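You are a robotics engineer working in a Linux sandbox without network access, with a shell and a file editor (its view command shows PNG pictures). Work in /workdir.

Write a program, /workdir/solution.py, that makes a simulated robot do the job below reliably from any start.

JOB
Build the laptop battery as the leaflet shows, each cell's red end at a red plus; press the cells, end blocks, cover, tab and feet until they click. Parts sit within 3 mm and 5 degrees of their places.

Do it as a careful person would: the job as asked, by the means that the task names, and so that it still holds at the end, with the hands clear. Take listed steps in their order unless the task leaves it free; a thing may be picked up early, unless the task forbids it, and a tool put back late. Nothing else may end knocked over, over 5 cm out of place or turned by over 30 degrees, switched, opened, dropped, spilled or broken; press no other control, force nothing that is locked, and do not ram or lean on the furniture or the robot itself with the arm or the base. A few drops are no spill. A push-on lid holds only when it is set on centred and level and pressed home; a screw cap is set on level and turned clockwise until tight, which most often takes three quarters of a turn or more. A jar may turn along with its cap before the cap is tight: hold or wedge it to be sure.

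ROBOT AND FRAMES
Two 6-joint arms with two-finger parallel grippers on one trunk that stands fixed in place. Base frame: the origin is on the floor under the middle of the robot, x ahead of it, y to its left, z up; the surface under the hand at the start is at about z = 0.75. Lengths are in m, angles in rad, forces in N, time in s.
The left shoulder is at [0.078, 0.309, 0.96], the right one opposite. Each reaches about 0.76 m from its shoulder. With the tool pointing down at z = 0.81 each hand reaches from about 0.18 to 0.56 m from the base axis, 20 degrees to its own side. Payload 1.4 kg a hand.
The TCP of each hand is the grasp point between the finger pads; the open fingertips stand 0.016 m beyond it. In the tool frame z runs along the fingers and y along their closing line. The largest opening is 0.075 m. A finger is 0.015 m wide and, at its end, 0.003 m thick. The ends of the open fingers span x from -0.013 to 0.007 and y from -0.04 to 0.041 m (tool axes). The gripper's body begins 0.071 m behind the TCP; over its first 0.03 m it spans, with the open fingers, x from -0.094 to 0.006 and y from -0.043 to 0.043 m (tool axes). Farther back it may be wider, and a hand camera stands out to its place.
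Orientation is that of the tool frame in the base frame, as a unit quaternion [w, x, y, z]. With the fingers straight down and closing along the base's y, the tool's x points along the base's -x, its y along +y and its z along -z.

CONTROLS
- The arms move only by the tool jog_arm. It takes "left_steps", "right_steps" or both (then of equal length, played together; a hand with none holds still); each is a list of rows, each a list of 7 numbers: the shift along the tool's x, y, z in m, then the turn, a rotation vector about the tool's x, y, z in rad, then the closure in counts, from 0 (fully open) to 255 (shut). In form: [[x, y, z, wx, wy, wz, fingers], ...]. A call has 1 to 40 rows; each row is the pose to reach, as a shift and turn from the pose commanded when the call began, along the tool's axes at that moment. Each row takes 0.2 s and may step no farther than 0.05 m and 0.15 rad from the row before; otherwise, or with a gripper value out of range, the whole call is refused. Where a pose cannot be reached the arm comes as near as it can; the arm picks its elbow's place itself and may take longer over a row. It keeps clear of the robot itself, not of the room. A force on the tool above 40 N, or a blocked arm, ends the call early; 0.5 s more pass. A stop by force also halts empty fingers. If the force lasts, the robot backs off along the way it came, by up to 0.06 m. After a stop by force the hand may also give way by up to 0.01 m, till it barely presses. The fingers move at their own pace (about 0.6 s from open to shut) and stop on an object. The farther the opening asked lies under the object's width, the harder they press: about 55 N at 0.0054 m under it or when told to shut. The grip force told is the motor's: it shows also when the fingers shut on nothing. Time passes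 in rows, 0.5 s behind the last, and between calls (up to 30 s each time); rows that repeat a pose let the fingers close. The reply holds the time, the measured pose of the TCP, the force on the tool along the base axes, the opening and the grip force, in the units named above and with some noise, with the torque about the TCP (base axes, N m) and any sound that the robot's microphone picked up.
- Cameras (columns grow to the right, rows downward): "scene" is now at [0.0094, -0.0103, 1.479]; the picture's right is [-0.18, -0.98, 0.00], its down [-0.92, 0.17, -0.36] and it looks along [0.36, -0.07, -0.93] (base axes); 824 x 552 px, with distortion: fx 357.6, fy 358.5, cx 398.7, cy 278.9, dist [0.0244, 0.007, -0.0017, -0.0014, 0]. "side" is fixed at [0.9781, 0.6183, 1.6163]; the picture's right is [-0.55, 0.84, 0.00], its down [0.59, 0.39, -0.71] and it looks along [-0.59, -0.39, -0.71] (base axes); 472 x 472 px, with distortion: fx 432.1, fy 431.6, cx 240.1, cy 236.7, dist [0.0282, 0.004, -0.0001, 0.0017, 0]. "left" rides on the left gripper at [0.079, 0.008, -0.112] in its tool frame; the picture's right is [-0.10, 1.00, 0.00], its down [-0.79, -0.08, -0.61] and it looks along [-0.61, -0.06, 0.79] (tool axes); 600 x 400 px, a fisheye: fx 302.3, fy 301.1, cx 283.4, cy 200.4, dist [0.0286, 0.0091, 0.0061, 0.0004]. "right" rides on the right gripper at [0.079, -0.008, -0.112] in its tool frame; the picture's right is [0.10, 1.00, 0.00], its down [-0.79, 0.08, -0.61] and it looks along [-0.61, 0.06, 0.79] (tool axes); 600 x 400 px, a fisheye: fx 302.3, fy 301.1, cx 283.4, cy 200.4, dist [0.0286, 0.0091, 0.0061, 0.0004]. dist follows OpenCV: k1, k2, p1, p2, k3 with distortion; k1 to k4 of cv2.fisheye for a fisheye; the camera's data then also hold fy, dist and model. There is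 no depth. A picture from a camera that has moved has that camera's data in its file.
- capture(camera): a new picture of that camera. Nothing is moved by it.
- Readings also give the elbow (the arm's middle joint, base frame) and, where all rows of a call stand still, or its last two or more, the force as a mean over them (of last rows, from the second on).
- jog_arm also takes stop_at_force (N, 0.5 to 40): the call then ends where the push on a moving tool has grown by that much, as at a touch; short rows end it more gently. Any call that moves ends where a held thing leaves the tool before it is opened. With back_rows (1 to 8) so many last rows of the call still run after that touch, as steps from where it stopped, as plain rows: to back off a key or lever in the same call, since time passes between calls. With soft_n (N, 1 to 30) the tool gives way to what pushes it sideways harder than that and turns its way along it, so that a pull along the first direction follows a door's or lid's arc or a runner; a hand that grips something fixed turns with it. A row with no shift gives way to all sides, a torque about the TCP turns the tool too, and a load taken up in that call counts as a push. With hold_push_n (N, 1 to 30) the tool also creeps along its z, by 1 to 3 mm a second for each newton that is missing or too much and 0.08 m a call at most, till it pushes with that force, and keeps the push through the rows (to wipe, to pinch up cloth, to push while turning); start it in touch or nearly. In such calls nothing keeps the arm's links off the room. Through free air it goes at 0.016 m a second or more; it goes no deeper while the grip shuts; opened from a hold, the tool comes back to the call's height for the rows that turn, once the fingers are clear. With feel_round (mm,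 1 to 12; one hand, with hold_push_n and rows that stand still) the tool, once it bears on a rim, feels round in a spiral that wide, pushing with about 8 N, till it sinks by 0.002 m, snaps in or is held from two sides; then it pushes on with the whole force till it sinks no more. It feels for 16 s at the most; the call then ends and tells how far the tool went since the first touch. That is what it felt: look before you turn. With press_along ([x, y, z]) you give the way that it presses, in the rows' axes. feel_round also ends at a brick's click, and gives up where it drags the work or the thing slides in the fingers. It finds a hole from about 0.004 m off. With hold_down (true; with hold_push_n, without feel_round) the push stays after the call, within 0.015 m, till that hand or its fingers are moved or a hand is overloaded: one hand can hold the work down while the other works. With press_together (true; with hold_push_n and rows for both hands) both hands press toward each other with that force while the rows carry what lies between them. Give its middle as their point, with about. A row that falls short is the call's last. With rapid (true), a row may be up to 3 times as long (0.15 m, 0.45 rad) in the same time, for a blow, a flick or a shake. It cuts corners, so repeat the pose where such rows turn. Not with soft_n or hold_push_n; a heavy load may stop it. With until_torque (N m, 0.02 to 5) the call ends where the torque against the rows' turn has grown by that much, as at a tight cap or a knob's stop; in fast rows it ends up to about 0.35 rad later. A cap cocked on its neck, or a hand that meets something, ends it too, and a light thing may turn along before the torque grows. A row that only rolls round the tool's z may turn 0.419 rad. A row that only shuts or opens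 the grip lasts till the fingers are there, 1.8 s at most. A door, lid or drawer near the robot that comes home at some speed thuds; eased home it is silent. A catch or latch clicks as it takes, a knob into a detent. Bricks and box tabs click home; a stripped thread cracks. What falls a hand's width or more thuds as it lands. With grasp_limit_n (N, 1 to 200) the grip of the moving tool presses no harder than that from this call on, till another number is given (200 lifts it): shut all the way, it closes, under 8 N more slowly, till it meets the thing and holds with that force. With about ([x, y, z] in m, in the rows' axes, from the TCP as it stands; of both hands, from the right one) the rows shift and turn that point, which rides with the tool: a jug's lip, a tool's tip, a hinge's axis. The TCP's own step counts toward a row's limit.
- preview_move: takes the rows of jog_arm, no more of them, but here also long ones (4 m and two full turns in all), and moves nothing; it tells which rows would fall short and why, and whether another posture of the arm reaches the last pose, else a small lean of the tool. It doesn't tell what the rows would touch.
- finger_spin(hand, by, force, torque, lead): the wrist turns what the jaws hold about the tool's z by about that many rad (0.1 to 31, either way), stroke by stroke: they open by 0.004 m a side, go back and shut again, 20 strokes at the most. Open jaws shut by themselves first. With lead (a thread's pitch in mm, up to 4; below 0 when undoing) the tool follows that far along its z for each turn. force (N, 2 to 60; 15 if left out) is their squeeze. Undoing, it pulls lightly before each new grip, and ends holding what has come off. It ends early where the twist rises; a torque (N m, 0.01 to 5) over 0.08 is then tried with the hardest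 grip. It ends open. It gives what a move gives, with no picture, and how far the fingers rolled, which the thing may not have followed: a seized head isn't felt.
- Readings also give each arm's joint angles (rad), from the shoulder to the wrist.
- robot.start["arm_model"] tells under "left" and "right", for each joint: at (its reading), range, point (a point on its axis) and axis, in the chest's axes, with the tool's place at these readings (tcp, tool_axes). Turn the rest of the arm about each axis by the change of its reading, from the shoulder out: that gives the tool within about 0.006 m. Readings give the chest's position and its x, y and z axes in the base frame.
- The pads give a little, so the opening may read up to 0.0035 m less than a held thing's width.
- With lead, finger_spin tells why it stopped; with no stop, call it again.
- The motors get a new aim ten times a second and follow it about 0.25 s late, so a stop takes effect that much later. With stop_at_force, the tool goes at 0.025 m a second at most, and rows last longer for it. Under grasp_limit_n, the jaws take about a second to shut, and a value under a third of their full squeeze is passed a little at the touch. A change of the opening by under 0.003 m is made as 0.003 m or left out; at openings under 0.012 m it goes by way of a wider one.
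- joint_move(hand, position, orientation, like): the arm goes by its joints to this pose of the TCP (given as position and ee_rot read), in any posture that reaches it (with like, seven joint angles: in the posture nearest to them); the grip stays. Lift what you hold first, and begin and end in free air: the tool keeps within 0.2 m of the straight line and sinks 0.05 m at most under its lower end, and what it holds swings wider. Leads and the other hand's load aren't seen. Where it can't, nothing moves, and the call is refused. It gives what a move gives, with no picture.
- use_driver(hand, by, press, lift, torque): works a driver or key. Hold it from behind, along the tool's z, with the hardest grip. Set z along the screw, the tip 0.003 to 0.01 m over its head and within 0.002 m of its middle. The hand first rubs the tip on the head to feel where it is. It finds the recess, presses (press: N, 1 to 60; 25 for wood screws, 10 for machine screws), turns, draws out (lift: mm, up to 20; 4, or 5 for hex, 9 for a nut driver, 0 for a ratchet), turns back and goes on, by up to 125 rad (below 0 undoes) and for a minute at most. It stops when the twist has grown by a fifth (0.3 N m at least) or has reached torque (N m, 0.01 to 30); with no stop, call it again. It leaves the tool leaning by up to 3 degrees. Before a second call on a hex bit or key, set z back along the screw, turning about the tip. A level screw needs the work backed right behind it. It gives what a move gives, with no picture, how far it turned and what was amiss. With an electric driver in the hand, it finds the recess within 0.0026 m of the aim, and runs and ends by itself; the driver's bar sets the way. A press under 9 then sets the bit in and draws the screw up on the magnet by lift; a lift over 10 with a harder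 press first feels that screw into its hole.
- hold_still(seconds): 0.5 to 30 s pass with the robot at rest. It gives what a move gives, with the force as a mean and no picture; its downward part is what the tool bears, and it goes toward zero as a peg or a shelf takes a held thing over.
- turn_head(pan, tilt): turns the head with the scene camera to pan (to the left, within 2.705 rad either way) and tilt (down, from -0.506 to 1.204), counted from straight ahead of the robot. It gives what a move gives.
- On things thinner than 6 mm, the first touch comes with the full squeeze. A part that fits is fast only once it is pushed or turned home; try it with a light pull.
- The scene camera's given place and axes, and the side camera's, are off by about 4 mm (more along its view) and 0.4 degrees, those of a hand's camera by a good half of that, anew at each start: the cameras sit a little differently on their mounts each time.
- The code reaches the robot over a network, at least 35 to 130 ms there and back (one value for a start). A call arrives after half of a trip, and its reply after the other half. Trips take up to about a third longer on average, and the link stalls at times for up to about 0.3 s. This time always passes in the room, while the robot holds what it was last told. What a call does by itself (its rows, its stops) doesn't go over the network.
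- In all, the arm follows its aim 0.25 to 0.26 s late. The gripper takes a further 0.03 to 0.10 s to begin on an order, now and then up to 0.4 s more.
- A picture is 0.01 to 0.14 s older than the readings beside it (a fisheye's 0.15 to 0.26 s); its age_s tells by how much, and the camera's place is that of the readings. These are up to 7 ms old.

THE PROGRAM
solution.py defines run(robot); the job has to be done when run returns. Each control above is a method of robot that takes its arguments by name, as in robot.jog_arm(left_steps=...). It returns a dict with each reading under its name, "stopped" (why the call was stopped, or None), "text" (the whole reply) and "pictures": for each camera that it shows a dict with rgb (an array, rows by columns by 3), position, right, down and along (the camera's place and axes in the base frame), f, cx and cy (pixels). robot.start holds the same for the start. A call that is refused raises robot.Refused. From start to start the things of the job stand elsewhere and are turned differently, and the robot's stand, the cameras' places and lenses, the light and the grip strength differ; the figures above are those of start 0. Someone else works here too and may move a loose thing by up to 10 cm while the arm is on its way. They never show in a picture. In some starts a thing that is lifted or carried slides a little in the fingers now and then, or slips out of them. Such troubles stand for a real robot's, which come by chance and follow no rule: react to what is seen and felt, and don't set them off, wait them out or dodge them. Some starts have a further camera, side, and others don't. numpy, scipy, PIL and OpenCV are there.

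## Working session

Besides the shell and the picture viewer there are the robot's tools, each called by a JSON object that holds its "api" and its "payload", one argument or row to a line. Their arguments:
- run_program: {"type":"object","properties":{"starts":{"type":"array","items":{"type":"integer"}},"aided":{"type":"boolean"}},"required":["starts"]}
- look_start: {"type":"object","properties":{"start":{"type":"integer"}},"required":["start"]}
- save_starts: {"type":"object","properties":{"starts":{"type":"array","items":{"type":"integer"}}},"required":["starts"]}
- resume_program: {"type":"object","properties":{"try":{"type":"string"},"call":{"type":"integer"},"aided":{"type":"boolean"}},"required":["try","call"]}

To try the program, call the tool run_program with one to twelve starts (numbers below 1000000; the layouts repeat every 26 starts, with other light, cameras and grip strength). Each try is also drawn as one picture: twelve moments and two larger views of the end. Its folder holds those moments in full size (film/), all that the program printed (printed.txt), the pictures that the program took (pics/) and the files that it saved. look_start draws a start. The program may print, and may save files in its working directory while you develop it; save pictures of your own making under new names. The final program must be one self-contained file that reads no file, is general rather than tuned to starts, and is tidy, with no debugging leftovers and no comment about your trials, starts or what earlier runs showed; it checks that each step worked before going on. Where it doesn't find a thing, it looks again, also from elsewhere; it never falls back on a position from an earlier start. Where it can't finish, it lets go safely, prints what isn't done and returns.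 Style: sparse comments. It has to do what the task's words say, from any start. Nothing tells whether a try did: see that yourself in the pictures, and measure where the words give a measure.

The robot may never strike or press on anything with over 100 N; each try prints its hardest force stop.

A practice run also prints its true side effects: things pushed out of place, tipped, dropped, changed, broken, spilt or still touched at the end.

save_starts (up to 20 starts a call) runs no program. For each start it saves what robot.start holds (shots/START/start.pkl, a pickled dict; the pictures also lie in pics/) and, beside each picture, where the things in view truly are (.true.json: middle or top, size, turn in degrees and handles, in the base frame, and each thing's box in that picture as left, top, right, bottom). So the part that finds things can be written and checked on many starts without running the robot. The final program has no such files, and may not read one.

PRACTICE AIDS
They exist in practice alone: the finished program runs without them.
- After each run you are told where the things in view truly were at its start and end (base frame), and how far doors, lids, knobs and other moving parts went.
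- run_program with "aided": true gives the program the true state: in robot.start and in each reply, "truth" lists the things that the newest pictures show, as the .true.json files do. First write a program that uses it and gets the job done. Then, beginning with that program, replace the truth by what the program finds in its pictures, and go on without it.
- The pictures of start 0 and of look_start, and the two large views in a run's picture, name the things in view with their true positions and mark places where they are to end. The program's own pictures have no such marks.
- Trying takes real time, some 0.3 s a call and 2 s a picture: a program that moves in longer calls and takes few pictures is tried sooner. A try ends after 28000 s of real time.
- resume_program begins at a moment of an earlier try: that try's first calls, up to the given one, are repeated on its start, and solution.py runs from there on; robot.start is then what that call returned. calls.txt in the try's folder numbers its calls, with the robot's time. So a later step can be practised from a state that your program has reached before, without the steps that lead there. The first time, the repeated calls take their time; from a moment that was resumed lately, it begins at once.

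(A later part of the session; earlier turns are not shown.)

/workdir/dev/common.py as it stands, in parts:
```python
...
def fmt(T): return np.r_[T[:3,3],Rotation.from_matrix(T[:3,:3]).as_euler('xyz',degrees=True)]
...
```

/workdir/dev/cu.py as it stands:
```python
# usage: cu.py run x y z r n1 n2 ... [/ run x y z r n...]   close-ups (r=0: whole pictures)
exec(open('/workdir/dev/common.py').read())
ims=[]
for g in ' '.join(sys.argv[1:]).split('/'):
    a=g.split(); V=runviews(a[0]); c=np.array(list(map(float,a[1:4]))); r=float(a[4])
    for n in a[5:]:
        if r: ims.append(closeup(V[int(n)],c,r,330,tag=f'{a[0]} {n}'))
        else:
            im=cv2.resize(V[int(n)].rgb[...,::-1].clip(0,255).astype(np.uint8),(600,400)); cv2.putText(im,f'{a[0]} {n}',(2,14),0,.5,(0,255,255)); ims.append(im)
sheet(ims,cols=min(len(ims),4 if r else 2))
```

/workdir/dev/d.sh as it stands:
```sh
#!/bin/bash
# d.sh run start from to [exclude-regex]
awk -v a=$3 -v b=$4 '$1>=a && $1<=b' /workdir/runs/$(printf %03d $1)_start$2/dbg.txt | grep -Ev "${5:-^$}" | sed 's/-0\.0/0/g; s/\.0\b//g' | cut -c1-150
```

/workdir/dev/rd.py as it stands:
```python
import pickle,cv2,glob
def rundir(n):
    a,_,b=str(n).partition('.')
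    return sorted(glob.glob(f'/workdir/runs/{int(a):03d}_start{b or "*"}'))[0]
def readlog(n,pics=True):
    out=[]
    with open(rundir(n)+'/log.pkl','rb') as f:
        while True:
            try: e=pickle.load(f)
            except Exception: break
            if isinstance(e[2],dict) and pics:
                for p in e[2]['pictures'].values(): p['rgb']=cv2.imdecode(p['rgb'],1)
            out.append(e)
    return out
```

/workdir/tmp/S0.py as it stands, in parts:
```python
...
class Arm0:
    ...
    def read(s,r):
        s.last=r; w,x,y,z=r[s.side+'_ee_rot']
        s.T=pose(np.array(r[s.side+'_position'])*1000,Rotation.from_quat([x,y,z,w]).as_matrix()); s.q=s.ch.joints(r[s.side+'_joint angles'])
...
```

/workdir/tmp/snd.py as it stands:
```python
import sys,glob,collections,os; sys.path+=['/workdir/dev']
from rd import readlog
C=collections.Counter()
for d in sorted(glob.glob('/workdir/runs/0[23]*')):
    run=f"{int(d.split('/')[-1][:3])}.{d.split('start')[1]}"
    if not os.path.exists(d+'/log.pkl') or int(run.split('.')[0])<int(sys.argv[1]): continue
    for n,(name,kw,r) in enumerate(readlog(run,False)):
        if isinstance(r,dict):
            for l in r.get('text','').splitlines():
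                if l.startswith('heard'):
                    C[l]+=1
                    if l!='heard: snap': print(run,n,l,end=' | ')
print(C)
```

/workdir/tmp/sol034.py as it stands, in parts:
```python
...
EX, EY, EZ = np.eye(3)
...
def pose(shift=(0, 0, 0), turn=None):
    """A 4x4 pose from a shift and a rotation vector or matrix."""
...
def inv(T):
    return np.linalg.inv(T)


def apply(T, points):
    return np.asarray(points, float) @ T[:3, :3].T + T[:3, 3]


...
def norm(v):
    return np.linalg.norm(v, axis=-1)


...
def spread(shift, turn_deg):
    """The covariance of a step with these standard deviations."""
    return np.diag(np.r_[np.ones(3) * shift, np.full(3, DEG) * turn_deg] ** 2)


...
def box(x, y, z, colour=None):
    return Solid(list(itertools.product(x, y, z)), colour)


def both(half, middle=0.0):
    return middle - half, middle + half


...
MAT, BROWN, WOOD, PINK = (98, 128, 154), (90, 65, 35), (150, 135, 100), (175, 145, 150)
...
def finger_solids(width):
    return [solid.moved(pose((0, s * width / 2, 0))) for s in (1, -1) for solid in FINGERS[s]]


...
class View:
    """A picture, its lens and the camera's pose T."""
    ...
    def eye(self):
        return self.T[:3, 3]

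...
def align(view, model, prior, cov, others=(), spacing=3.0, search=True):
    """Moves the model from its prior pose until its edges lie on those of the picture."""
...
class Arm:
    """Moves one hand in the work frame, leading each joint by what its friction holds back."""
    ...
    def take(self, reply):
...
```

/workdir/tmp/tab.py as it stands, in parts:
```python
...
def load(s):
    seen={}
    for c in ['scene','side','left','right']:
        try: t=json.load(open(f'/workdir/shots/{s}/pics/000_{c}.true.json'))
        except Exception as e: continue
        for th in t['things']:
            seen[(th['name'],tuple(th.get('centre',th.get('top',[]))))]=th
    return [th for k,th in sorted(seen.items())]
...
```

```bash
cd /workdir && cp solution.py tmp/sol035.py; python3 tmp/snd.py 35; dev/d.sh 35 58 0 330 "look|hold|found|measure|refine|shell" | head -110
```

```text
35.77 233 heard: pop | 35.92 298 heard: pop | Counter({'heard: snap': 135, 'heard: pop': 2})
4 head view 0.60 
16 RELOCATE 0.18/742 0.63/743 0.13/258 0.52/313 [7.3 -10.5 16.5 2.1 -1.4 2.1] 
20 RELOCATE 0.49/1134 0.76/1159 0.26/153 0.72/166 [-6.4 -6.3 -0.9 0 -0.1 0.2] 
20 polarity 7.01 0.17 6 
20 ===== gauge 
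24 plan right 3.98 False take [338.7 -110.3 17.3 157.2 12.2 -90] leave [178.5 -115.9 23.2 -180 12 -150] 
28 landed [2.8 -0.6 5.3 0.1 -0.1 -0.5] 
30 landed [3 -1 5.4 -0.2 -0.2 0] 
32 landed [5.5 1.4 5.4 -0.3 -0.2 -0.3] 
34 landed [3.9 -0.4 4.9 -0.3 -0.1 -0.2] 
35 TROUBLE something is in the way of the right hand 
44 head view 0.60 
54 plan right 4.18 False take [339.1 -112.2 17.4 155.5 23.2 -94.8] leave [177 -116.8 23.4 -180 24 -150] 
58 landed [2.9 -3.4 3.8 -0.6 0.2 -0.9] 
60 landed [0.1 -3.4 3.6 -0.4 0.3 -0.1] 
62 landed [3.4 -2.8 3.6 -0.5 0.4 -0.8] 
64 landed [1.4 -0.7 3.5 -0.5 0.2 -0.4] 
65 TROUBLE something is in the way of the right hand 
76 head view 0.60 
86 plan right 4.47 False take [338.4 -108.3 19.8 180 -11.7 -174.4] leave [180.9 -116.5 26.2 -180 12 -60] 
90 landed [0.2 -0.1 -3.8 0 0.5 -0.5] 
92 landed [-0.2 -1 -4.1 -0.1 -0.1 0.2] 
94 landed [-2.4 3.2 -3.5 0.8 0.4 0.6] 
96 landed [2.9 -1.5 -3.9 0.2 0.2 -0.1] 
97 TROUBLE something is in the way of the right hand 
106 head view 0.61 
116 plan right 4.55 False take [329.8 -109 16.4 -179.3 8.6 -174.3] leave [184.2 -122.3 19.6 -180 32 -60] 
120 landed [0.5 -0.4 -1.7 -0.3 0.4 -0.2] 
122 landed [0.1 -1.9 -1.7 -0.2 -0.1 0.4] 
124 landed [-2.7 -1.7 -1.6 -0.3 0.2 0.6] 
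126 landed [1 -4.7 -1.7 -0.7 0.3 0] 
127 TROUBLE something is in the way of the right hand 
136 head view 0.60 
146 plan right 4.68 False take [339.7 -109.2 18.1 174.9 -23.4 -174.5] leave [180 -115 25.3 180 0 -60] 
150 landed [1.8 2 0.7 0.4 -0.1 -0.3] 
152 landed [0.6 0 0.5 0.3 -0.1 0] 
153 width 19.30 20.00 16.00 
160 set down [0 0.5 0.9 0.1 0.3 0.1] 
165 plan left 1.61 True take [174.4 -117.7 22 -179.6 44 -151] leave [-122.2 0.1 28.5 180 44 179.9] 
172 landed [0.8 -0.7 1.2 -0.1 -0.2 0.1] 
173 width 29.20 30.00 10.00 
181 read [1.6 1 -0.3 -1.1 -1.5 0.2] 
182 eased in [1 -1] [0.7 0.5 -0.6 -1.2 -1.8 0.4] [] [-114.8 0.8 13.4 1.2 1.8 -179.6] TRUE [-115.8 1.3 14] y0 t1
187 in seat [-0.5 0 1.3 0.2 -0.6 -0.8] 
189 touch [0.3 -0.1 -1.4 0 -0.1 -0.4] [-116.2 0.8 37.8 -180 20 -116.7] 
190 press 14 [-0.2 0.1 -0.5 -0.4 0.2 0] ['heard: snap'] 
191 ===== contact block 
196 plan right 0.87 True take [228.6 -122.9 26.2 -179.9 27.8 -10] leave [115.1 -3.8 32.8 180 28 -90.1] 
200 landed [-2.2 0.2 -1.3 0 0 0.3] 
201 width 19.40 20.00 16.00 
209 read [-1.9 22.6 8.7 4.6 0.4 -1.1] 
210 eased in [1 -1] [-2.7 18.8 10.7 3 0.3 -2] [] [112.9 19.4 24.7 3 0.4 -2] TRUE [112 23.5 22] y-2 t4
216 read [0.4 4.6 9.4 1 -0.5 0.1] 
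217 eased in [1 1] [0.3 3.9 9.2 2.6 -0.5 0.1] [] [116.4 4.6 23.1 2.6 -0.5 0.1] TRUE [114.7 9.2 21] y1 t4
224 read [-0.1 25.5 5.7 5.2 0.1 -1.4] 
225 eased in [1 -1] [0.7 26.9 6.7 4.1 0 -1.6] [] [116.8 27.5 20.6 4.1 0.1 -1.6] TRUE [115.6 31.2 19] y-1 t5
232 read [0.2 3.6 8.3 1 -0.5 0.4] 
233 eased in [1 1] [-0.1 3.3 9 0.9 -0.5 0.5] [] [115.5 3.1 23 0.9 -0.5 0.4] TRUE [114.5 7.2 21] y1 t2
234 TROUBLE the contact block does not go in 
238 set down [0.3 -2.1 1.2 -0.4 0.2 0.2] 
246 head view 0.61 
254 plan right 0.88 True take [224.3 -118.7 26.1 179.7 28 -119.2] leave [116 -4.5 32.7 180 28 -90.2] 
258 landed [-0.3 -1.7 0.3 -0.2 0.3 0.1] 
259 width 19.10 20.00 16.00 
267 read [-1.7 21.1 8.7 4.5 0.2 -1] 
268 eased in [1 -1] [-2 21.2 8.4 4.4 0.3 -1.9] [] [113.7 21.3 22.3 4.4 0.4 -2] TRUE [112.8 21.4 22] y-1 t4
274 read [0.6 3.7 6.8 1 -0.4 0] 
275 eased in [1 1] [0.3 2.9 7.3 0.9 -0.3 0] [] [115.8 3.5 21.2 0.9 -0.3 0] TRUE [115.3 4.1 21] y1 t0
282 read [-0.5 19.6 4.7 3.9 0 -1.2] 
283 eased in [1 -1] [0 20.1 4.3 3.9 0 -1.2] [] [115.8 20.9 18.2 3.9 0 -1.1] TRUE [114.8 21.2 18] y-1 t3
290 read [0.3 2.9 6.8 0.7 -0.1 0] 
291 eased in [1 1] [0.1 2.5 7.1 0.6 0 0] [] [115.7 2.4 21 0.5 0 -0.1] TRUE [115.1 2.1 21] y0 t0
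292 TROUBLE the contact block does not go in 
297 set down [-1.3 -3.4 -0.3 -0.6 0.3 0.4] 
310 head view 0.61 
318 plan right 0.88 True take [219.2 -121.3 26.2 179.8 27.9 -149.5] leave [116 -4.5 32.7 180 28 -90.2] 
322 landed [-0.6 -0.8 -0.9 -0.4 0 0.1] 
323 width 19.30 20.00 16.00 
```

```bash
cd /workdir && dev/d.sh 35 58 20 28; dev/d.sh 35 58 196 217; python3 dev/cu.py 35.58 115 0 15 40 207 210 217 275 / 35.58 338 -110 5 40 22 24 27 57
```

```text
20 RELOCATE 0.49/1134 0.76/1159 0.26/153 0.72/166 [-6.4 -6.3 -0.9 0 -0.1 0.2] 
20 look r 0.72/159 0.77/1023 [-6.4 -6.3 -0.8 0 -0.1 0.2] 
20 polarity 7.01 0.17 6 
20 ===== gauge 
22 look r 0.62/114 0.78/219 [0.6 4.6 0.4 0 -0.1 -0.1] 
22 measure gauge 1.20 True [333.1 -108.1 2.8 -21.8 1.6 -85.9] 
22 refine gauge 0.72/235 True [333.1 -108.2 2.8 -22.7 1 -84.8] 
24 look r 0.52/173 0.00/0 [3.3 3.3 0.1 0.4 -0.2 -0.2] 
24 measure gauge 1.15 True [332.8 -108.6 2.9 22 -1.8 94.4] 
24 refine gauge 0.71/188 True [332.7 -108.8 2.8 22.2 -1.1 94.6] 
24 plan right 3.98 False take [338.7 -110.3 17.3 157.2 12.2 -90] leave [178.5 -115.9 23.2 -180 12 -150] 
27 look r 0.73/314 0.62/157 [2.7 -2.3 -1.9 0.2 0.4 -0.3] 
27 refine gauge 0.60/214 True [332.7 -108.3 2.7 22.4 -0.7 94.9] 
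28 landed [2.8 -0.6 5.3 0.1 -0.1 -0.5] 
196 look r 0.53/328 0.75/334 [0.9 -1.6 -0.2 -0.3 -0.1 -0.1] 
196 measure block 0.92 True [224.8 -122.3 7.5 0 0 80.1] TRUE [223.7 -121.8 7] y80 t0
196 refine block 0.78/319 True [224.6 -122.1 7.4 -0.2 -0.1 80] TRUE [223.7 -121.8 7] y80 t0
196 plan right 0.87 True take [228.6 -122.9 26.2 -179.9 27.8 -10] leave [115.1 -3.8 32.8 180 28 -90.1] 
199 look r 0.47/81 0.68/93 [3 2.9 0 0.3 -0.2 -0.3] 
199 refine block 0.52/337 True [222.5 -122 7.4 -0.1 -0.1 80.2] TRUE [223.7 -121.8 7] y80 t0
200 landed [-2.2 0.2 -1.3 0 0 0.3] 
201 width 19.40 20.00 16.00 
202 look r 0.60/81 0.69/102 [0.9 0.3 0.1 0 -0.1 -0.1] 
202 hold 0.36/297 [0.6 2.2 -0.2 0.4 -0.5 0.6] 19.40 
207 look r 0.58/131 0.77/837 [-1 -2.7 -1.2 -0.3 0 0.1] 
207 hold 0.30/305 [0.3 0.2 0.1 0 -0.7 0.1] 19.40 
207 hold 0.32/305 [5.7 0.7 -8.2 0.3 1.7 0.4] 19.40 
209 read [-1.9 22.6 8.7 4.6 0.4 -1.1] 
210 look r 0.73/128 0.74/946 [0.2 -1.2 -0.7 0 0.1 -0.1] 
210 hold 0.32/299 [0.1 1.6 -0.3 0.4 0.7 0.5] 19.30 
210 hold 0.31/301 [2.3 1.2 -3.8 0.4 1.7 0.6] 19.30 
210 eased in [1 -1] [-2.7 18.8 10.7 3 0.3 -2] [] [112.9 19.4 24.7 3 0.4 -2] TRUE [112 23.5 22] y-2 t4
214 look r 0.71/112 0.80/812 [0.3 -0.8 -0.2 -0.1 -0.1 0.2] 
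214 hold 0.34/309 [0 0.2 0 0 0 0] 19.30 
214 hold 0.36/302 [-1.5 0.6 2.4 0.2 -0.5 0] 19.30 
216 read [0.4 4.6 9.4 1 -0.5 0.1] 
217 look r 0.71/115 0.77/776 [-0.3 -1.5 -0.3 -0.1 0 0.1] 
217 hold 0.37/312 [0.6 0 0.2 0 -1.6 -0.1] 19.30 
217 hold 0.38/305 [-0.8 0.2 2.3 0.1 -2.3 -0.2] 19.30 
217 eased in [1 1] [0.3 3.9 9.2 2.6 -0.5 0.1] [] [116.4 4.6 23.1 2.6 -0.5 0.1] TRUE [114.7 9.2 21] y1 t4
```

View /workdir/tmp/o1.png

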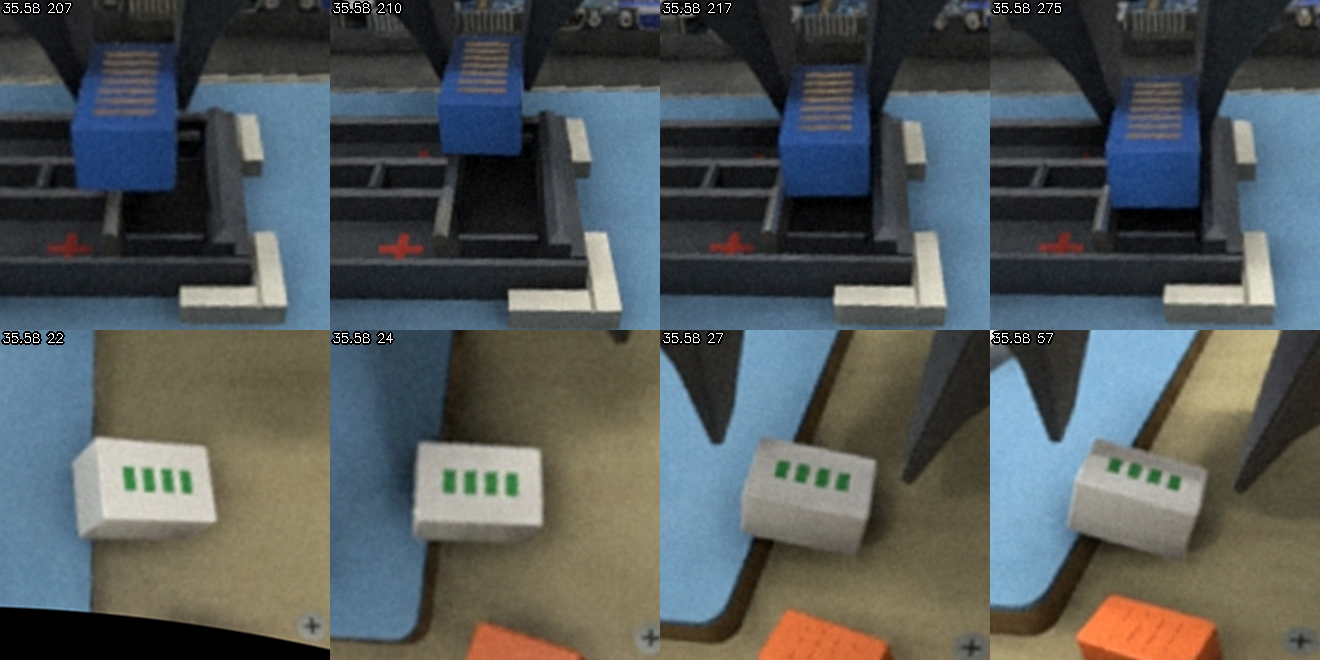

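```bash
cd /workdir && python3 dev/calls.py 35.58 26 35; python3 dev/calls.py 35.58 207 217; cat dev/calls.py; grep -h "landed" runs/035_*/dbg.txt | awk '{gsub(/[\[\]]/,""); if ($5>2.2||$5<-2.2) n++; t++} END{print n,t}'; grep -c "landed" runs/035_*/dbg.txt; grep -c "width" runs/035_*/dbg.txt
```

```text
26 jog_arm r 7 t 60.9 p [ 495.2 -359.5  789.8] F [-0.2, 0.6, 2.8] w 43.0 g 0.1 
27 capture 
28 jog_arm r 8 t 63.5 p [ 496.3 -350.7  775.6] F [-6.2, 0.0, 5.9] w 42.8 g 0.0 
29 jog_arm r 3 t 64.9 p [ 497.5 -357.9  787.3] F [0.9, 0.8, -3.9] w 43.0 g 0.0 
30 jog_arm r 7 t 66.9 p [ 495.6 -350.9  775.7] F [-0.4, -1.6, 5.1] w 43.0 g 0.1 
31 jog_arm r 3 t 68.1 p [ 498.  -356.3  785.7] F [0.8, 0.6, -3.2] w 43.0 g 0.3 
32 jog_arm r 7 t 70.1 p [ 498.3 -353.1  775.8] F [4.8, -4.5, 7.7] w 43.0 g 0.1 
33 jog_arm r 4 t 71.5 p [ 500.1 -359.1  789.4] F [0.3, 0.8, -3.5] w 43.0 g 0.1 
34 jog_arm r 8 t 73.7 p [ 496.3 -351.7  775.3] F [6.0, -3.7, 8.0] w 42.8 g 0.0 
35 jog_arm r 4 t 75.1 p [ 497.8 -359.   788.5] F [0.2, 0.5, -2.9] w 43.0 g 0.1 
207 capture 
208 jog_arm r 8 t 448.4 p [ 587.4 -122.1  798.8] F [-11.9, -4.0, 0.5] w 19.3 g 35.8 
209 jog_arm r 31 t 455.3 p [ 609.9 -115.2  789.8] F [9.5, 1.7, 2.2] w 19.3 g 34.9 
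210 capture 
211 jog_arm r 4 t 457.2 p [ 608.7 -109.8  805.9] F [-0.1, 0.0, -3.5] w 19.3 g 35.6 
212 jog_arm r 4 t 458.6 p [ 592.  -118.8  807.8] F [10.7, 4.7, -1.1] w 19.3 g 35.6 
213 jog_arm r 4 t 460.0 p [ 592.6 -124.1  798.9] F [0.4, 1.2, 2.5] w 19.3 g 35.0 
214 capture 
215 jog_arm r 10 t 463.1 p [ 595.1 -123.5  797.9] F [10.4, 3.6, -1.1] w 19.3 g 35.4 
216 jog_arm r 31 t 469.9 p [ 597.7 -123.   788.3] F [-9.9, -2.9, 3.5] w 19.3 g 35.7 
217 capture 
# usage: calls.py run a b   -> short list of calls
import sys; sys.path+=['/workdir/dev']
from rd import readlog
import numpy as np
L=readlog(sys.argv[1],False)
for n in range(int(sys.argv[2]),min(len(L),int(sys.argv[3])+1)):
    name,kw,r=L[n]
    if isinstance(r,str) or 'time_s' not in r: print(n,name,r if isinstance(r,str) else ''); continue
    side='left' if 'left_steps' in kw or kw.get('hand')=='left' or kw.get('camera')=='left' else 'right'
    rows=kw.get(side+'_steps',[])
    print(n,name[:7],side[0],len(rows),'t',r['time_s'],'p',(np.array(r[side+'_position'])*1000).round(1),'F',r[side+'_ft_force'],'w',round(r[side+'_grip_width']*1000,1),'g',r[side+'_gripper_force'],r['stopped'] or '',*[l for l in r['text'].splitlines() if l.startswith('heard') or 'reach' in l])
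26 269
runs/035_start51/dbg.txt:20
runs/035_start52/dbg.txt:22
runs/035_start53/dbg.txt:14
runs/035_start54/dbg.txt:21
runs/035_start55/dbg.txt:22
runs/035_start58/dbg.txt:31
runs/035_start61/dbg.txt:25
runs/035_start66/dbg.txt:20
runs/035_start67/dbg.txt:29
runs/035_start74/dbg.txt:23
runs/035_start77/dbg.txt:24
runs/035_start92/dbg.txt:18
runs/035_start51/dbg.txt:16
runs/035_start52/dbg.txt:17
runs/035_start53/dbg.txt:14
runs/035_start54/dbg.txt:17
runs/035_start55/dbg.txt:17
runs/035_start58/dbg.txt:12
runs/035_start61/dbg.txt:18
runs/035_start66/dbg.txt:17
runs/035_start67/dbg.txt:20
runs/035_start74/dbg.txt:16
runs/035_start77/dbg.txt:17
runs/035_start92/dbg.txt:17
```

```bash
cd /workdir && cat > solution.py <<'E'
def run(robot):
    for c in ("right","side","scene"):
        try:
            r=robot.capture(camera=c)
            for t in r.get("truth") or []:
                if any(k in t['name'] for k in ('gauge','block','mat','tab','shell')): print(c,t)
        except robot.Refused as e: print(e)
E
sed -n 26,30p runs/035_start58/calls.txt | cut -c1-200; ls runs/035_start58
```

```text
26 60.9 s jog_arm
27 61.0 s capture
28 63.5 s jog_arm
29 64.9 s jog_arm
30 66.9 s jog_arm
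calls.txt
dbg.txt
film
film.png
log.pkl
pics
printed.txt
solution.py
vposes.pkl
```

{"api": "resume_program", "payload": {
  "try": "035_start58",
  "call": 28,
  "aided": true
}}

```text
start 58: the program ran to its end; ended at 64 s after 3 calls; force stops 0; side effects: none; picture: runs/036_start58/film.png
truly, at the start (base frame, m): red protection board middle [0.65, -0.256, 0.769], turned -64.0 degrees; yellow thermal cutout middle [0.512, -0.189, 0.769], turned -125.0 degrees; green round cell middle [0.449, 0.261, 0.769], turned -85.0 degrees; green round cell middle [0.429, 0.151, 0.77], turned 24.0 degrees; green round cell middle [0.507, 0.266, 0.769], turned 95.0 degrees; green round cell middle [0.515, 0.171, 0.769], turned -85.0 degrees; green round cell middle [0.607, 0.339, 0.766], turned 159.0 degrees; green round cell middle [0.573, 0.176, 0.769], turned -85.0 degrees; blue contact block middle [0.469, -0.241, 0.767], turned -5.0 degrees; white charge gauge middle [0.492, -0.348, 0.763], turned -170.0 degrees; black battery cover middle [0.473, -0.016, 0.768], turned -85.0 degrees; orange release tab middle [0.452, -0.365, 0.755], turned 81.0 degrees; grey battery foot middle [0.588, -0.24, 0.765], turned -97.0 degrees; grey battery foot middle [0.458, -0.293, 0.765], turned -83.0 degrees; battery leaflet middle [0.52, 0.576, 0.883], turned -65.0 degrees; top key middle [0.659, 0.36, 0.774], slid to -0.0 (shut 0.0, open 0.002)
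truly, at the end (base frame, m): red protection board middle [0.65, -0.256, 0.769], turned -64.0 degrees; yellow thermal cutout middle [0.512, -0.189, 0.769], turned -125.0 degrees; green round cell middle [0.449, 0.261, 0.769], turned -85.0 degrees; green round cell middle [0.429, 0.151, 0.77], turned 24.0 degrees; green round cell middle [0.507, 0.266, 0.769], turned 95.0 degrees; green round cell middle [0.515, 0.171, 0.769], turned -85.0 degrees; green round cell middle [0.607, 0.339, 0.766], turned 159.0 degrees; green round cell middle [0.573, 0.176, 0.769], turned -85.0 degrees; blue contact block middle [0.469, -0.241, 0.767], turned -5.0 degrees; white charge gauge middle [0.492, -0.348, 0.763], turned -170.0 degrees; black battery cover middle [0.473, -0.016, 0.768], turned -85.0 degrees; orange release tab middle [0.452, -0.365, 0.755], turned 81.0 degrees; grey battery foot middle [0.588, -0.24, 0.765], turned -97.0 degrees; grey battery foot middle [0.458, -0.293, 0.765], turned -83.0 degrees; copper heat sink middle [0.756, -0.225, 0.766], turned -87.0 degrees; fan wheel middle [0.756, -0.277, 0.766], turned to -0.0 degrees (shut 0.0, open 360.0)
truly, parts that move: top key slides from 0 (shut) to 2 (open) mm: -0 at the start, -0 to -0 on the way, -0 at the end; brk key slides from 0 (shut) to 2 (open) mm: -0 at the start, -0 to -0 on the way, -0 at the end; power button slides from 0 (shut) to 1 (open) mm: -0 at the start, -0 to -0 on the way, -0 at the end; f five key slides from 0 (shut) to 2 (open) mm: -0 at the start, -0 to -0 on the way, -0 at the end; fan wheel turns from 0 (shut) to 360 (open) degrees: -0 at the start, -0 to -0 on the way, -0 at the end
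right {'name': 'blue contact block', 'centre': [0.469, -0.241, 0.767], 'size': [0.02, 0.036, 0.015], 'yaw': -5.0, 'tilt': 0, 'foot_top_z': [0.76, 0.775]}
right {'name': 'white charge gauge', 'centre': [0.492, -0.348, 0.763], 'size': [0.02, 0.03, 0.015], 'yaw': -170.0, 'tilt': 24, 'foot_top_z': [0.75, 0.776]}
right {'name': 'orange release tab', 'centre': [0.452, -0.365, 0.755], 'size': [0.026, 0.014, 0.01], 'yaw': 81.0, 'tilt': 0, 'foot_top_z': [0.75, 0.76]}
side {'name': 'blue contact block', 'centre': [0.469, -0.241, 0.767], 'size': [0.02, 0.036, 0.015], 'yaw': -5.0, 'tilt': 0, 'foot_top_z': [0.76, 0.775]}
side {'name': 'white charge gauge', 'centre': [0.492, -0.348, 0.763], 'size': [0.02, 0.03, 0.015], 'yaw': -170.0, 'tilt': 24, 'foot_top_z': [0.75, 0.776]}
side {'name': 'orange release tab', 'centre': [0.452, -0.365, 0.755], 'size': [0.026, 0.014, 0.01], 'yaw': 81.0, 'tilt': 0, 'foot_top_z': [0.75, 0.76]}
scene {'name': 'blue contact block', 'centre': [0.469, -0.241, 0.767], 'size': [0.02, 0.036, 0.015], 'yaw': -5.0, 'tilt': 0, 'foot_top_z': [0.76, 0.775]}
scene {'name': 'white charge gauge', 'centre': [0.492, -0.348, 0.763], 'size': [0.02, 0.03, 0.015], 'yaw': -170.0, 'tilt': 24, 'foot_top_z': [0.75, 0.776]}
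scene {'name': 'orange release tab', 'centre': [0.452, -0.365, 0.755], 'size': [0.026, 0.014, 0.01], 'yaw': 81.0, 'tilt': 0, 'foot_top_z': [0.75, 0.76]}
```

```bash
cd /workdir && ls runs/036_start58/pics runs/036_start58/film | head -30; python3 - <<'E'
import cv2,glob,numpy as np
r=cv2.imread(glob.glob('/workdir/runs/036_start58/pics/*right.png')[-1]); s=cv2.imread(glob.glob('/workdir/runs/036_start58/pics/*side.png')[-1])
cv2.imwrite('/workdir/tmp/o1.png',np.hstack([cv2.resize(r[60:300,120:480],None,fx=2.5,fy=2.5,interpolation=cv2.INTER_CUBIC),cv2.resize(s[60:260,60:260],None,fx=3,fy=3,interpolation=cv2.INTER_CUBIC)]))
E
```

```text
runs/036_start58/film:
00_0s.png
01_15s.png
02_22s.png
03_22s.png
04_27s.png
05_33s.png
06_41s.png
07_50s.png
08_59s.png
09_59s.png
10_64s.png
11_64s.png

runs/036_start58/pics:
037_right.json
037_right.png
038_side.json
038_side.png
039_scene.json
039_scene.png
```

View /workdir/tmp/o1.png

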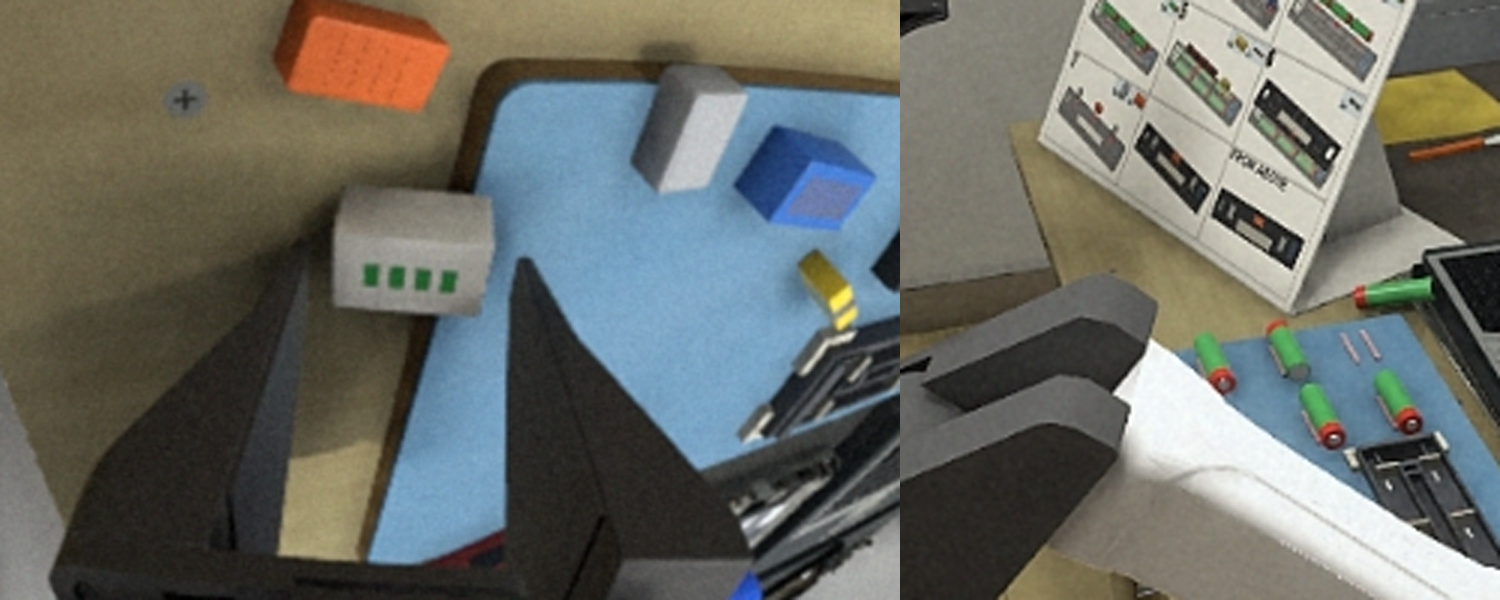

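```bash
cd /workdir && cp tmp/sol035.py solution.py; dev/d.sh 35 58 0 21 found; cat > tmp/m1.py <<'E'
exec(open('/workdir/dev/common.py').read())
import os
ims=[]
for run in sys.argv[1:]:
    L=readlog(run); seen=set(); o=run
    for n,(name,kw,r) in enumerate(L[:40]):
        if name=='capture' and kw['camera'] in ('left','right'):
            side=kw['camera']
            class R: start=L[0][2]
            A=Arm(R,side); A.take(L[n-1][2])
            v=View(r['pictures'][side],A.mount)
            bare=copy.copy(v)
            fit = align(bare, finger_solids(A.width), np.eye(4), spread(1.5, 0.2), [box(both(2000), both(2000), (300, 310), MAT)], 2.5)
            o+=f'\n  {n}{side[0]} w{A.width:.0f} {fit.score:.2f}/{fit.count} {fmt(fit.T).round(1)} told {fmt(A.mount).round(1)}'
    print(o)
E
python3 tmp/m1.py 35.58 31.32 35.53
```

```text
4 head view 0.60 
7 look l 0.58/359 0.66/291 [2.2 -6.2 4.9 -0.1 1.3 1.8] 
9 look l 0.66/318 0.63/316 [-0.7 1.7 0.4 0 0.1 0] 
11 look l 0.59/386 0.73/926 [1.1 -0.7 0 0 0 -0.1] 
16 RELOCATE 0.18/742 0.63/743 0.13/258 0.52/313 [7.3 -10.5 16.5 2.1 -1.4 2.1] 
16 look r 0.52/313 0.71/448 [7.2 -10.6 16.4 2.1 -1.4 2.1] 
18 look r 0.77/146 0.71/479 [3.2 3.4 0.5 0.4 -0.1 0.1] 
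20 RELOCATE 0.49/1134 0.76/1159 0.26/153 0.72/166 [-6.4 -6.3 -0.9 0 -0.1 0.2] 
20 look r 0.72/159 0.77/1023 [-6.4 -6.3 -0.8 0 -0.1 0.2] 
20 polarity 7.01 0.17 6 
20 ===== gauge 
35.58
  7l w75 0.32/435 [-0.4 -5.5  0.4  0.  -0.1 -0. ] told [  79.6    6.7 -112.9  -37.8    0.1   95.6]
  9l w75 0.26/437 [-0.3 -5.4  0.2 -0.  -0.1 -0. ] told [  79.6    6.7 -112.9  -37.8    0.1   95.6]
  11l w75 0.24/439 [-0.1 -5.3 -0.4 -0.1 -0.1  0. ] told [  79.6    6.7 -112.9  -37.8    0.1   95.6]
  16r w75 0.19/445 [ 1.2 -1.4 -3.3  0.3 -0.2 -0.1] told [  78.6   -8.  -111.5  -37.8    0.1   84.5]
  18r w75 0.38/430 [-3.7  0.8  7.8  0.1  0.  -0.1] told [  78.6   -8.  -111.5  -37.8    0.1   84.5]
  20r w75 0.36/415 [-3.6  0.8  7.6  0.1  0.1 -0. ] told [  78.6   -8.  -111.5  -37.8    0.1   84.5]
  22r w75 0.23/455 [ 1.3 -2.1 -2.7  0.1 -0.2 -0.1] told [  78.6   -8.  -111.5  -37.8    0.1   84.5]
  24r w75 0.33/451 [ 1.8 -2.5 -2.2  0.2 -0.2 -0.1] told [  78.6   -8.  -111.5  -37.8    0.1   84.5]
  27r w43 0.24/453 [ 0.6 -0.5 -2.5  0.6 -0.1 -0.2] told [  78.6   -8.  -111.5  -37.8    0.1   84.5]
31.32
  7l w75 0.38/449 [ 2.3 -1.  -1.4  0.1 -0.  -0.1] told [  79.     7.  -113.   -37.8    0.    95.5]
  9l w75 0.31/439 [ 2.3 -0.8 -1.4 -0.  -0.  -0. ] told [  79.     7.  -113.   -37.8    0.    95.5]
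  11l w75 0.32/448 [ 2.3 -1.  -1.4  0.1 -0.1 -0.1] told [  79.     7.  -113.   -37.8    0.    95.5]
  16r w75 0.27/426 [-1.   0.9  2.   0.   0.1 -0.1] told [  78.9   -7.8 -111.6  -37.8    0.1   84.4]
  18r w75 0.31/439 [-0.4  0.7 -0.8  0.1 -0.2  0. ] told [  78.9   -7.8 -111.6  -37.8    0.1   84.4]
  20r w75 0.36/431 [-0.9  1.   1.7 -0.   0.1 -0. ] told [  78.9   -7.8 -111.6  -37.8    0.1   84.4]
  22r w75 0.25/446 [ 1.  -0.1 -2.9  0.1 -0.1 -0. ] told [  78.9   -7.8 -111.6  -37.8    0.1   84.4]
  24r w75 0.34/442 [ 0.2  0.4 -2.1  0.3 -0.1 -0.1] told [  78.9   -7.8 -111.6  -37.8    0.1   84.4]
  26r w75 0.32/441 [ 0.1  0.5 -1.7  0.2 -0.1 -0.1] told [  78.9   -7.8 -111.6  -37.8    0.1   84.4]
  28r w75 0.44/447 [-0.6  1.   0.3 -0.1 -0.   0.1] told [  78.9   -7.8 -111.6  -37.8    0.1   84.4]
  30r w75 0.22/428 [-1.   1.2  1.9 -0.1  0.1  0.1] told [  78.9   -7.8 -111.6  -37.8    0.1   84.4]
  33r w40 0.31/437 [-1.4  1.1  2.5 -0.1  0.2  0. ] told [  78.9   -7.8 -111.6  -37.8    0.1   84.4]
  36r w29 0.34/394 [-1.5  1.1  2.6 -0.1  0.2 -0.1] told [  78.9   -7.8 -111.6  -37.8    0.1   84.4]
35.53
  7l w75 0.44/426 [-1.5 -1.1  3.8 -0.1 -0.1  0. ] told [  79.6    7.  -112.6  -37.8   -0.1   95.6]
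  9l w75 0.33/424 [-1.5 -1.1  3.8 -0.  -0.  -0. ] told [  79.6    7.  -112.6  -37.8   -0.1   95.6]
  11l w75 0.36/425 [-1.5 -1.   3.8 -0.  -0.1 -0. ] told [  79.6    7.  -112.6  -37.8   -0.1   95.6]
  16r w75 0.42/432 [-2.2 -1.2  0.3  0.2  0.  -0.1] told [  79.    -7.7 -111.6  -37.7   -0.    84.4]
  18r w75 0.28/434 [-2.2 -1.2  0.4  0.2  0.  -0.1] told [  79.    -7.7 -111.6  -37.7   -0.    84.4]
  20r w75 0.37/433 [-2.2 -1.2  0.3  0.2  0.  -0.1] told [  79.    -7.7 -111.6  -37.7   -0.    84.4]
  22r w75 0.31/436 [-2.3 -1.2  0.5  0.2 -0.  -0.1] told [  79.    -7.7 -111.6  -37.7   -0.    84.4]
  28l w40 0.31/433 [-1.3 -1.   3.5 -0.1  0.   0. ] told [  79.6    7.  -112.6  -37.8   -0.1   95.6]
  31l w29 0.23/460 [ 2.3 -0.7 -4.4  0.  -0.1 -0. ] told [  79.6    7.  -112.6  -37.8   -0.1   95.6]
  36l w29 0.30/425 [ 0.4 -0.7 -0.2 -0.1 -0.1  0. ] told [  79.6    7.  -112.6  -37.8   -0.1   95.6]
  39l w29 0.26/420 [ 0.4 -0.7 -0.1 -0.1 -0.  -0. ] told [  79.6    7.  -112.6  -37.8   -0.1   95.6]
```

```bash
cd /workdir && cat > tmp/m2.py <<'E'
exec(open('/workdir/dev/common.py').read())
import os
out={}
for d in sorted(glob.glob('runs/03[145]_*')+glob.glob('runs/02[89]_*')+glob.glob('runs/030_*')):
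    run=f"{int(d[5:8])}.{d[14:]}"
    if not os.path.exists(d+'/log.pkl'): continue
    L=readlog(run,False)
    if len(L)<200: continue
    def dec(p): return dict(p,rgb=cv2.imdecode(p['rgb'],1)) if p['rgb'].ndim<3 else p
    for side in ('left','right'):
        w=None; P=[L[0][2]['pictures'][side]]; W=[L[0][2][side+'_grip_width']*1000]
        for name,kw,r in L[1:]:
            if isinstance(r,str): continue
            w=r.get(side+'_grip_width',w)
            if name=='capture' and kw['camera']==side and w>0.0745 and len(P)<16: P.append(r['pictures'][side]); W.append(w*1000)
        D=[dec(p) for p in P]
        out[run,side]=(P[:4],np.mean([p['rgb'] for p in D],0).astype(np.float16),W)
pickle.dump(out,open('tmp/mounts.pkl','wb')); print(len(out),[len(v[2]) for v in out.values()])
E
cat dev/rd.py; python3 tmp/m2.py; python3 - <<'E'
import pickle,cv2,numpy as np
M=pickle.load(open('/workdir/tmp/mounts.pkl','rb'))
P,mean,W=M['35.58','right']; D=np.array([cv2.imdecode(p['rgb'],1) for p in P])
ims=[D[0],D[1],D.mean(0),D.max(0),mean,D[2]]
ims=[(255*(np.float32(i)[...,::-1]/255)**.7).astype(np.uint8) for i in ims]
cv2.imwrite('/workdir/tmp/o1.png',np.vstack([np.hstack(ims[:3]),np.hstack(ims[3:])]))
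E
```

```text
import pickle,cv2,glob
def rundir(n):
    a,_,b=str(n).partition('.')
    return sorted(glob.glob(f'/workdir/runs/{int(a):03d}_start{b or "*"}'))[0]
def readlog(n,pics=True):
    out=[]
    with open(rundir(n)+'/log.pkl','rb') as f:
        while True:
            try: e=pickle.load(f)
            except Exception: break
            if isinstance(e[2],dict) and pics:
                for p in e[2]['pictures'].values(): p['rgb']=cv2.imdecode(p['rgb'],1)
            out.append(e)
    return out
108 [5, 16, 16, 14, 16, 16, 14, 16, 9, 16, 16, 16, 13, 16, 16, 16, 6, 16, 14, 16, 6, 16, 16, 16, 16, 16, 16, 16, 13, 16, 16, 16, 16, 16, 6, 16, 16, 16, 16, 16, 16, 16, 16, 16, 16, 16, 16, 16, 8, 16, 4, 16, 16, 16, 6, 16, 5, 16, 4, 16, 16, 16, 16, 16, 16, 16, 16, 16, 16, 16, 16, 16, 16, 16, 16, 16, 16, 16, 16, 16, 15, 16, 16, 14, 16, 16, 16, 16, 16, 16, 16, 16, 16, 16, 13, 16, 15, 16, 16, 16, 16, 16, 14, 16, 16, 16, 16, 16]
```

View /workdir/tmp/o1.png

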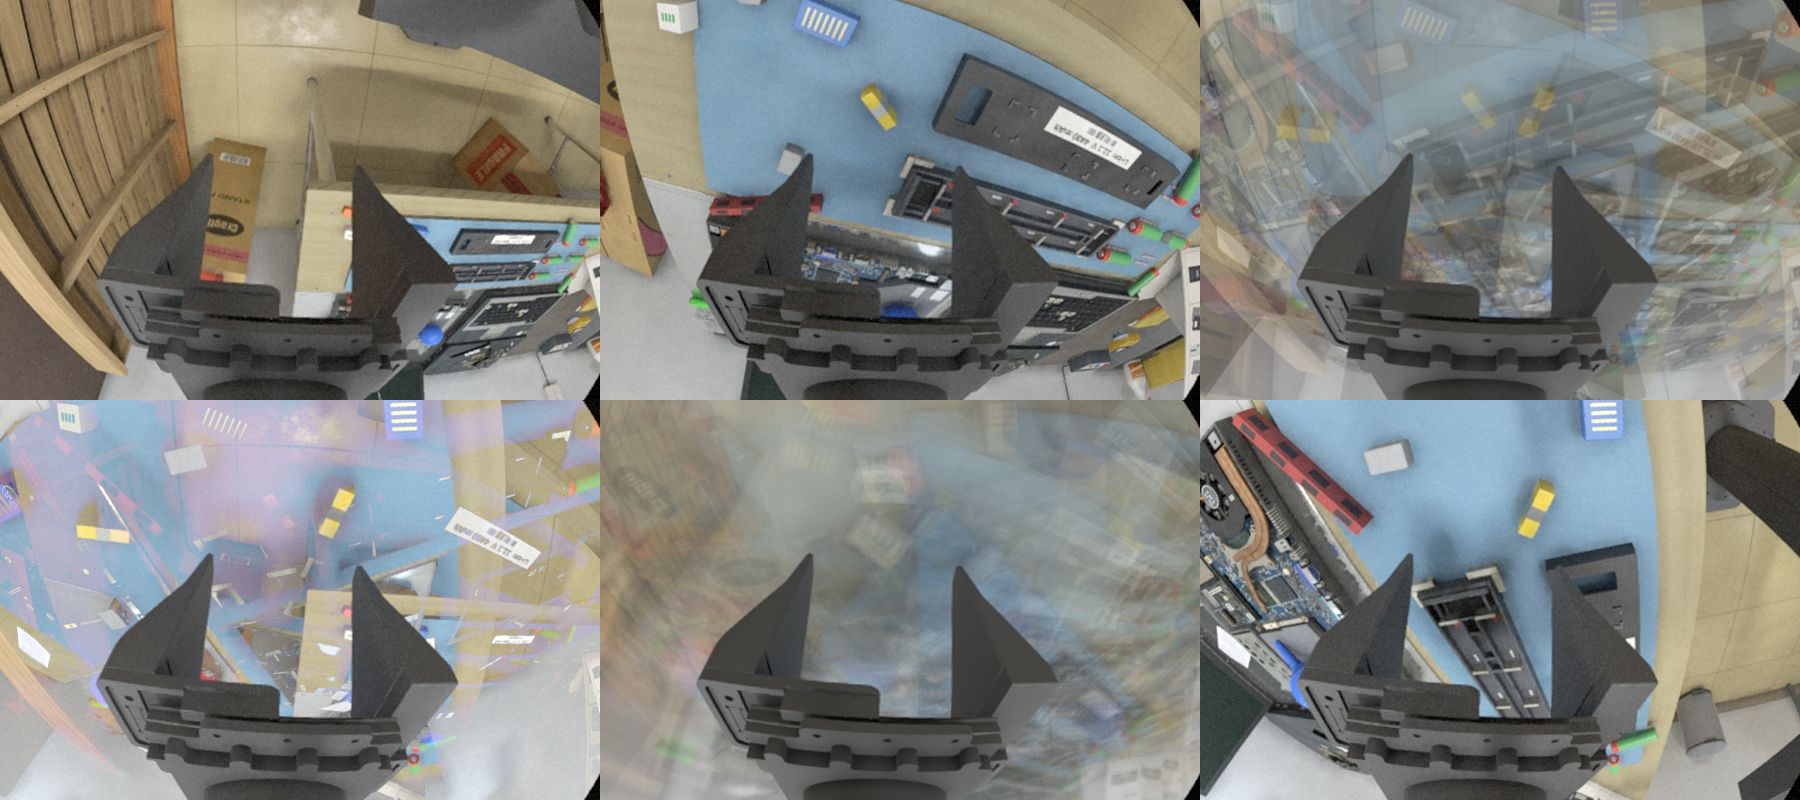

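```bash
cd /workdir && cat > tmp/m3.py <<'E'
exec(open('/workdir/dev/common.py').read())
M=pickle.load(open('tmp/mounts.pkl','rb'))
def told(run,side):
    f=open(rundir(run)+'/log.pkl','rb'); st=pickle.load(f)[2]
    class R: start=st
    return Arm(R,side).mount
def fitm(p,rgb,mount,starts=(0,),cov=None,grey=True):
    rgb=np.float32(rgb)
    if grey: rgb=np.repeat(rgb.mean(2,keepdims=True),3,2)
    v=View(dict(p,rgb=rgb),mount); a=np.r_[mount[:3,2],0,0,0]
    cov=spread(2.4,0.25)+np.outer(a,a)*9 if cov is None else cov
    return max((align(v,finger_solids(75),pose(a[:3]*s),cov,[box(both(2000),both(2000),(300,310),(120,120,120) if grey else MAT)],2.5) for s in starts),key=lambda f:f.score)
E={}; REF={}
for (run,side),(P,mean,W) in M.items():
    D=np.array([cv2.imdecode(p['rgb'],1) for p in P]); m=told(run,side)
    ref=fitm(P[0],mean,m,(-8,-4,0,4,8)); REF[run,side]=(m,ref.T,ref.score)
    c={'old':fitm(P[0],D[1],m,cov=spread(1.5,.2),grey=False),'start':fitm(P[0],D[0],m,(-6,0,6)),'mean2':fitm(P[0],D[:2].mean(0),m,(-6,0,6)),'max2':fitm(P[0],D[:2].max(0),m,(-6,0,6)),
       'mean4':fitm(P[0],D.mean(0),m,(-6,0,6)),'max4':fitm(P[0],D.max(0),m,(-6,0,6)),'mean4s':fitm(P[0],D.mean(0),m)}
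    for k,f in c.items(): E.setdefault(k,[]).append(np.r_[apply(f.T,15*EZ)-apply(ref.T,15*EZ),f.score])
    if norm(E['old'][-1][:3])>2: print(run,side,'ref',fmt(ref.T).round(1),round(ref.score,2),'old err',E['old'][-1].round(1))
for k,v in E.items():
    v=np.array(v); print(k,np.percentile(norm(v[:,:3]),[50,75,90,97,100]),'mean',v.mean(0),'minscore',v[:,3].min().round(2))
pickle.dump(REF,open('tmp/mref.pkl','wb'))
for side in ('left','right'):
    d=np.array([np.r_[m[:3,:3].T@((inv(T)@m)[:3,3]-m[:3,3]),fmt(T)[3:],s] for (r,sd),(m,T,s) in REF.items() if sd==side]); print(side,d.mean(0),d.std(0),d.min(0),d.max(0))
E
time python3 tmp/m3.py
```

```text
28.6 right ref [-0.4 -0.9  2.3  0.3  0.  -0.2] 0.62 old err [ 1.3  0.4 -4.1  0.2]
28.9 right ref [-0.4 -0.8  1.9  0.  -0.   0. ] 0.61 old err [ 1.   0.2 -3.3  0.3]
29.25 right ref [-1.6 -0.1  3.   0.2  0.1 -0.1] 0.6 old err [ 0.8  0.2 -2.6  0.3]
29.33 right ref [-3.  -1.5  4.2  0.1  0.  -0. ] 0.59 old err [ 0.7  0.2 -2.   0.4]
29.42 left ref [-4.9 -1.8  3.6  0.1  0.1  0. ] 0.57 old err [ 1.1  0.6 -3.4  0.3]
29.42 right ref [-4.  -1.2  4.9 -0.  -0.  -0. ] 0.59 old err [ 1.3  0.4 -3.7  0.3]
35.55 right ref [ 0.9 -0.3  3.1 -0.1  0.1  0. ] 0.62 old err [ 0.6 -0.  -2.2  0.3]
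35.67 right ref [-3.3  0.7  4.2  0.   0.1 -0.1] 0.6 old err [ 1.1 -0.2 -4.   0.2]
old [0.15 0.33 1.14 3.57 4.28] mean [ 0.11  0.01 -0.24  0.39] minscore 0.23
start [0.12 0.21 0.42 1.53 2.98] mean [ 0.05 -0.01 -0.03  0.52] minscore 0.39
mean2 [0.1  0.16 0.27 0.92 2.2 ] mean [ 0.04 -0.01  0.01  0.57] minscore 0.48
max2 [0.11 0.19 0.3  1.79 2.39] mean [ 0.05 -0.01  0.09  0.59] minscore 0.52
mean4 [0.09 0.16 0.26 1.23 2.16] mean [ 0.04 -0.01 -0.04  0.6 ] minscore 0.52
max4 [0.11 0.18 0.39 0.91 1.35] mean [ 0.07 -0.   -0.01  0.62] minscore 0.56
mean4s [0.1  0.18 1.25 1.87 2.3 ] mean [ 0.08 -0.   -0.19  0.59] minscore 0.47
left [ 1.01 -0.3   1.12 -0.01 -0.01 -0.02  0.6 ] [1.42 1.42 2.68 0.1  0.09 0.07 0.02] [-2.1  -3.69 -5.92 -0.28 -0.19 -0.18  0.51] [5.61 2.34 5.85 0.3  0.24 0.13 0.63]
right [-0.04 -0.18 -1.12  0.08  0.01 -0.01  0.62] [1.18 1.25 2.63 0.1  0.1  0.07 0.02] [-2.91 -2.96 -8.56 -0.13 -0.34 -0.15  0.56] [2.64 2.42 4.23 0.29 0.22 0.15 0.66]
real	1m6.073s
user	2m10.449s
sys	0m0.187s
```

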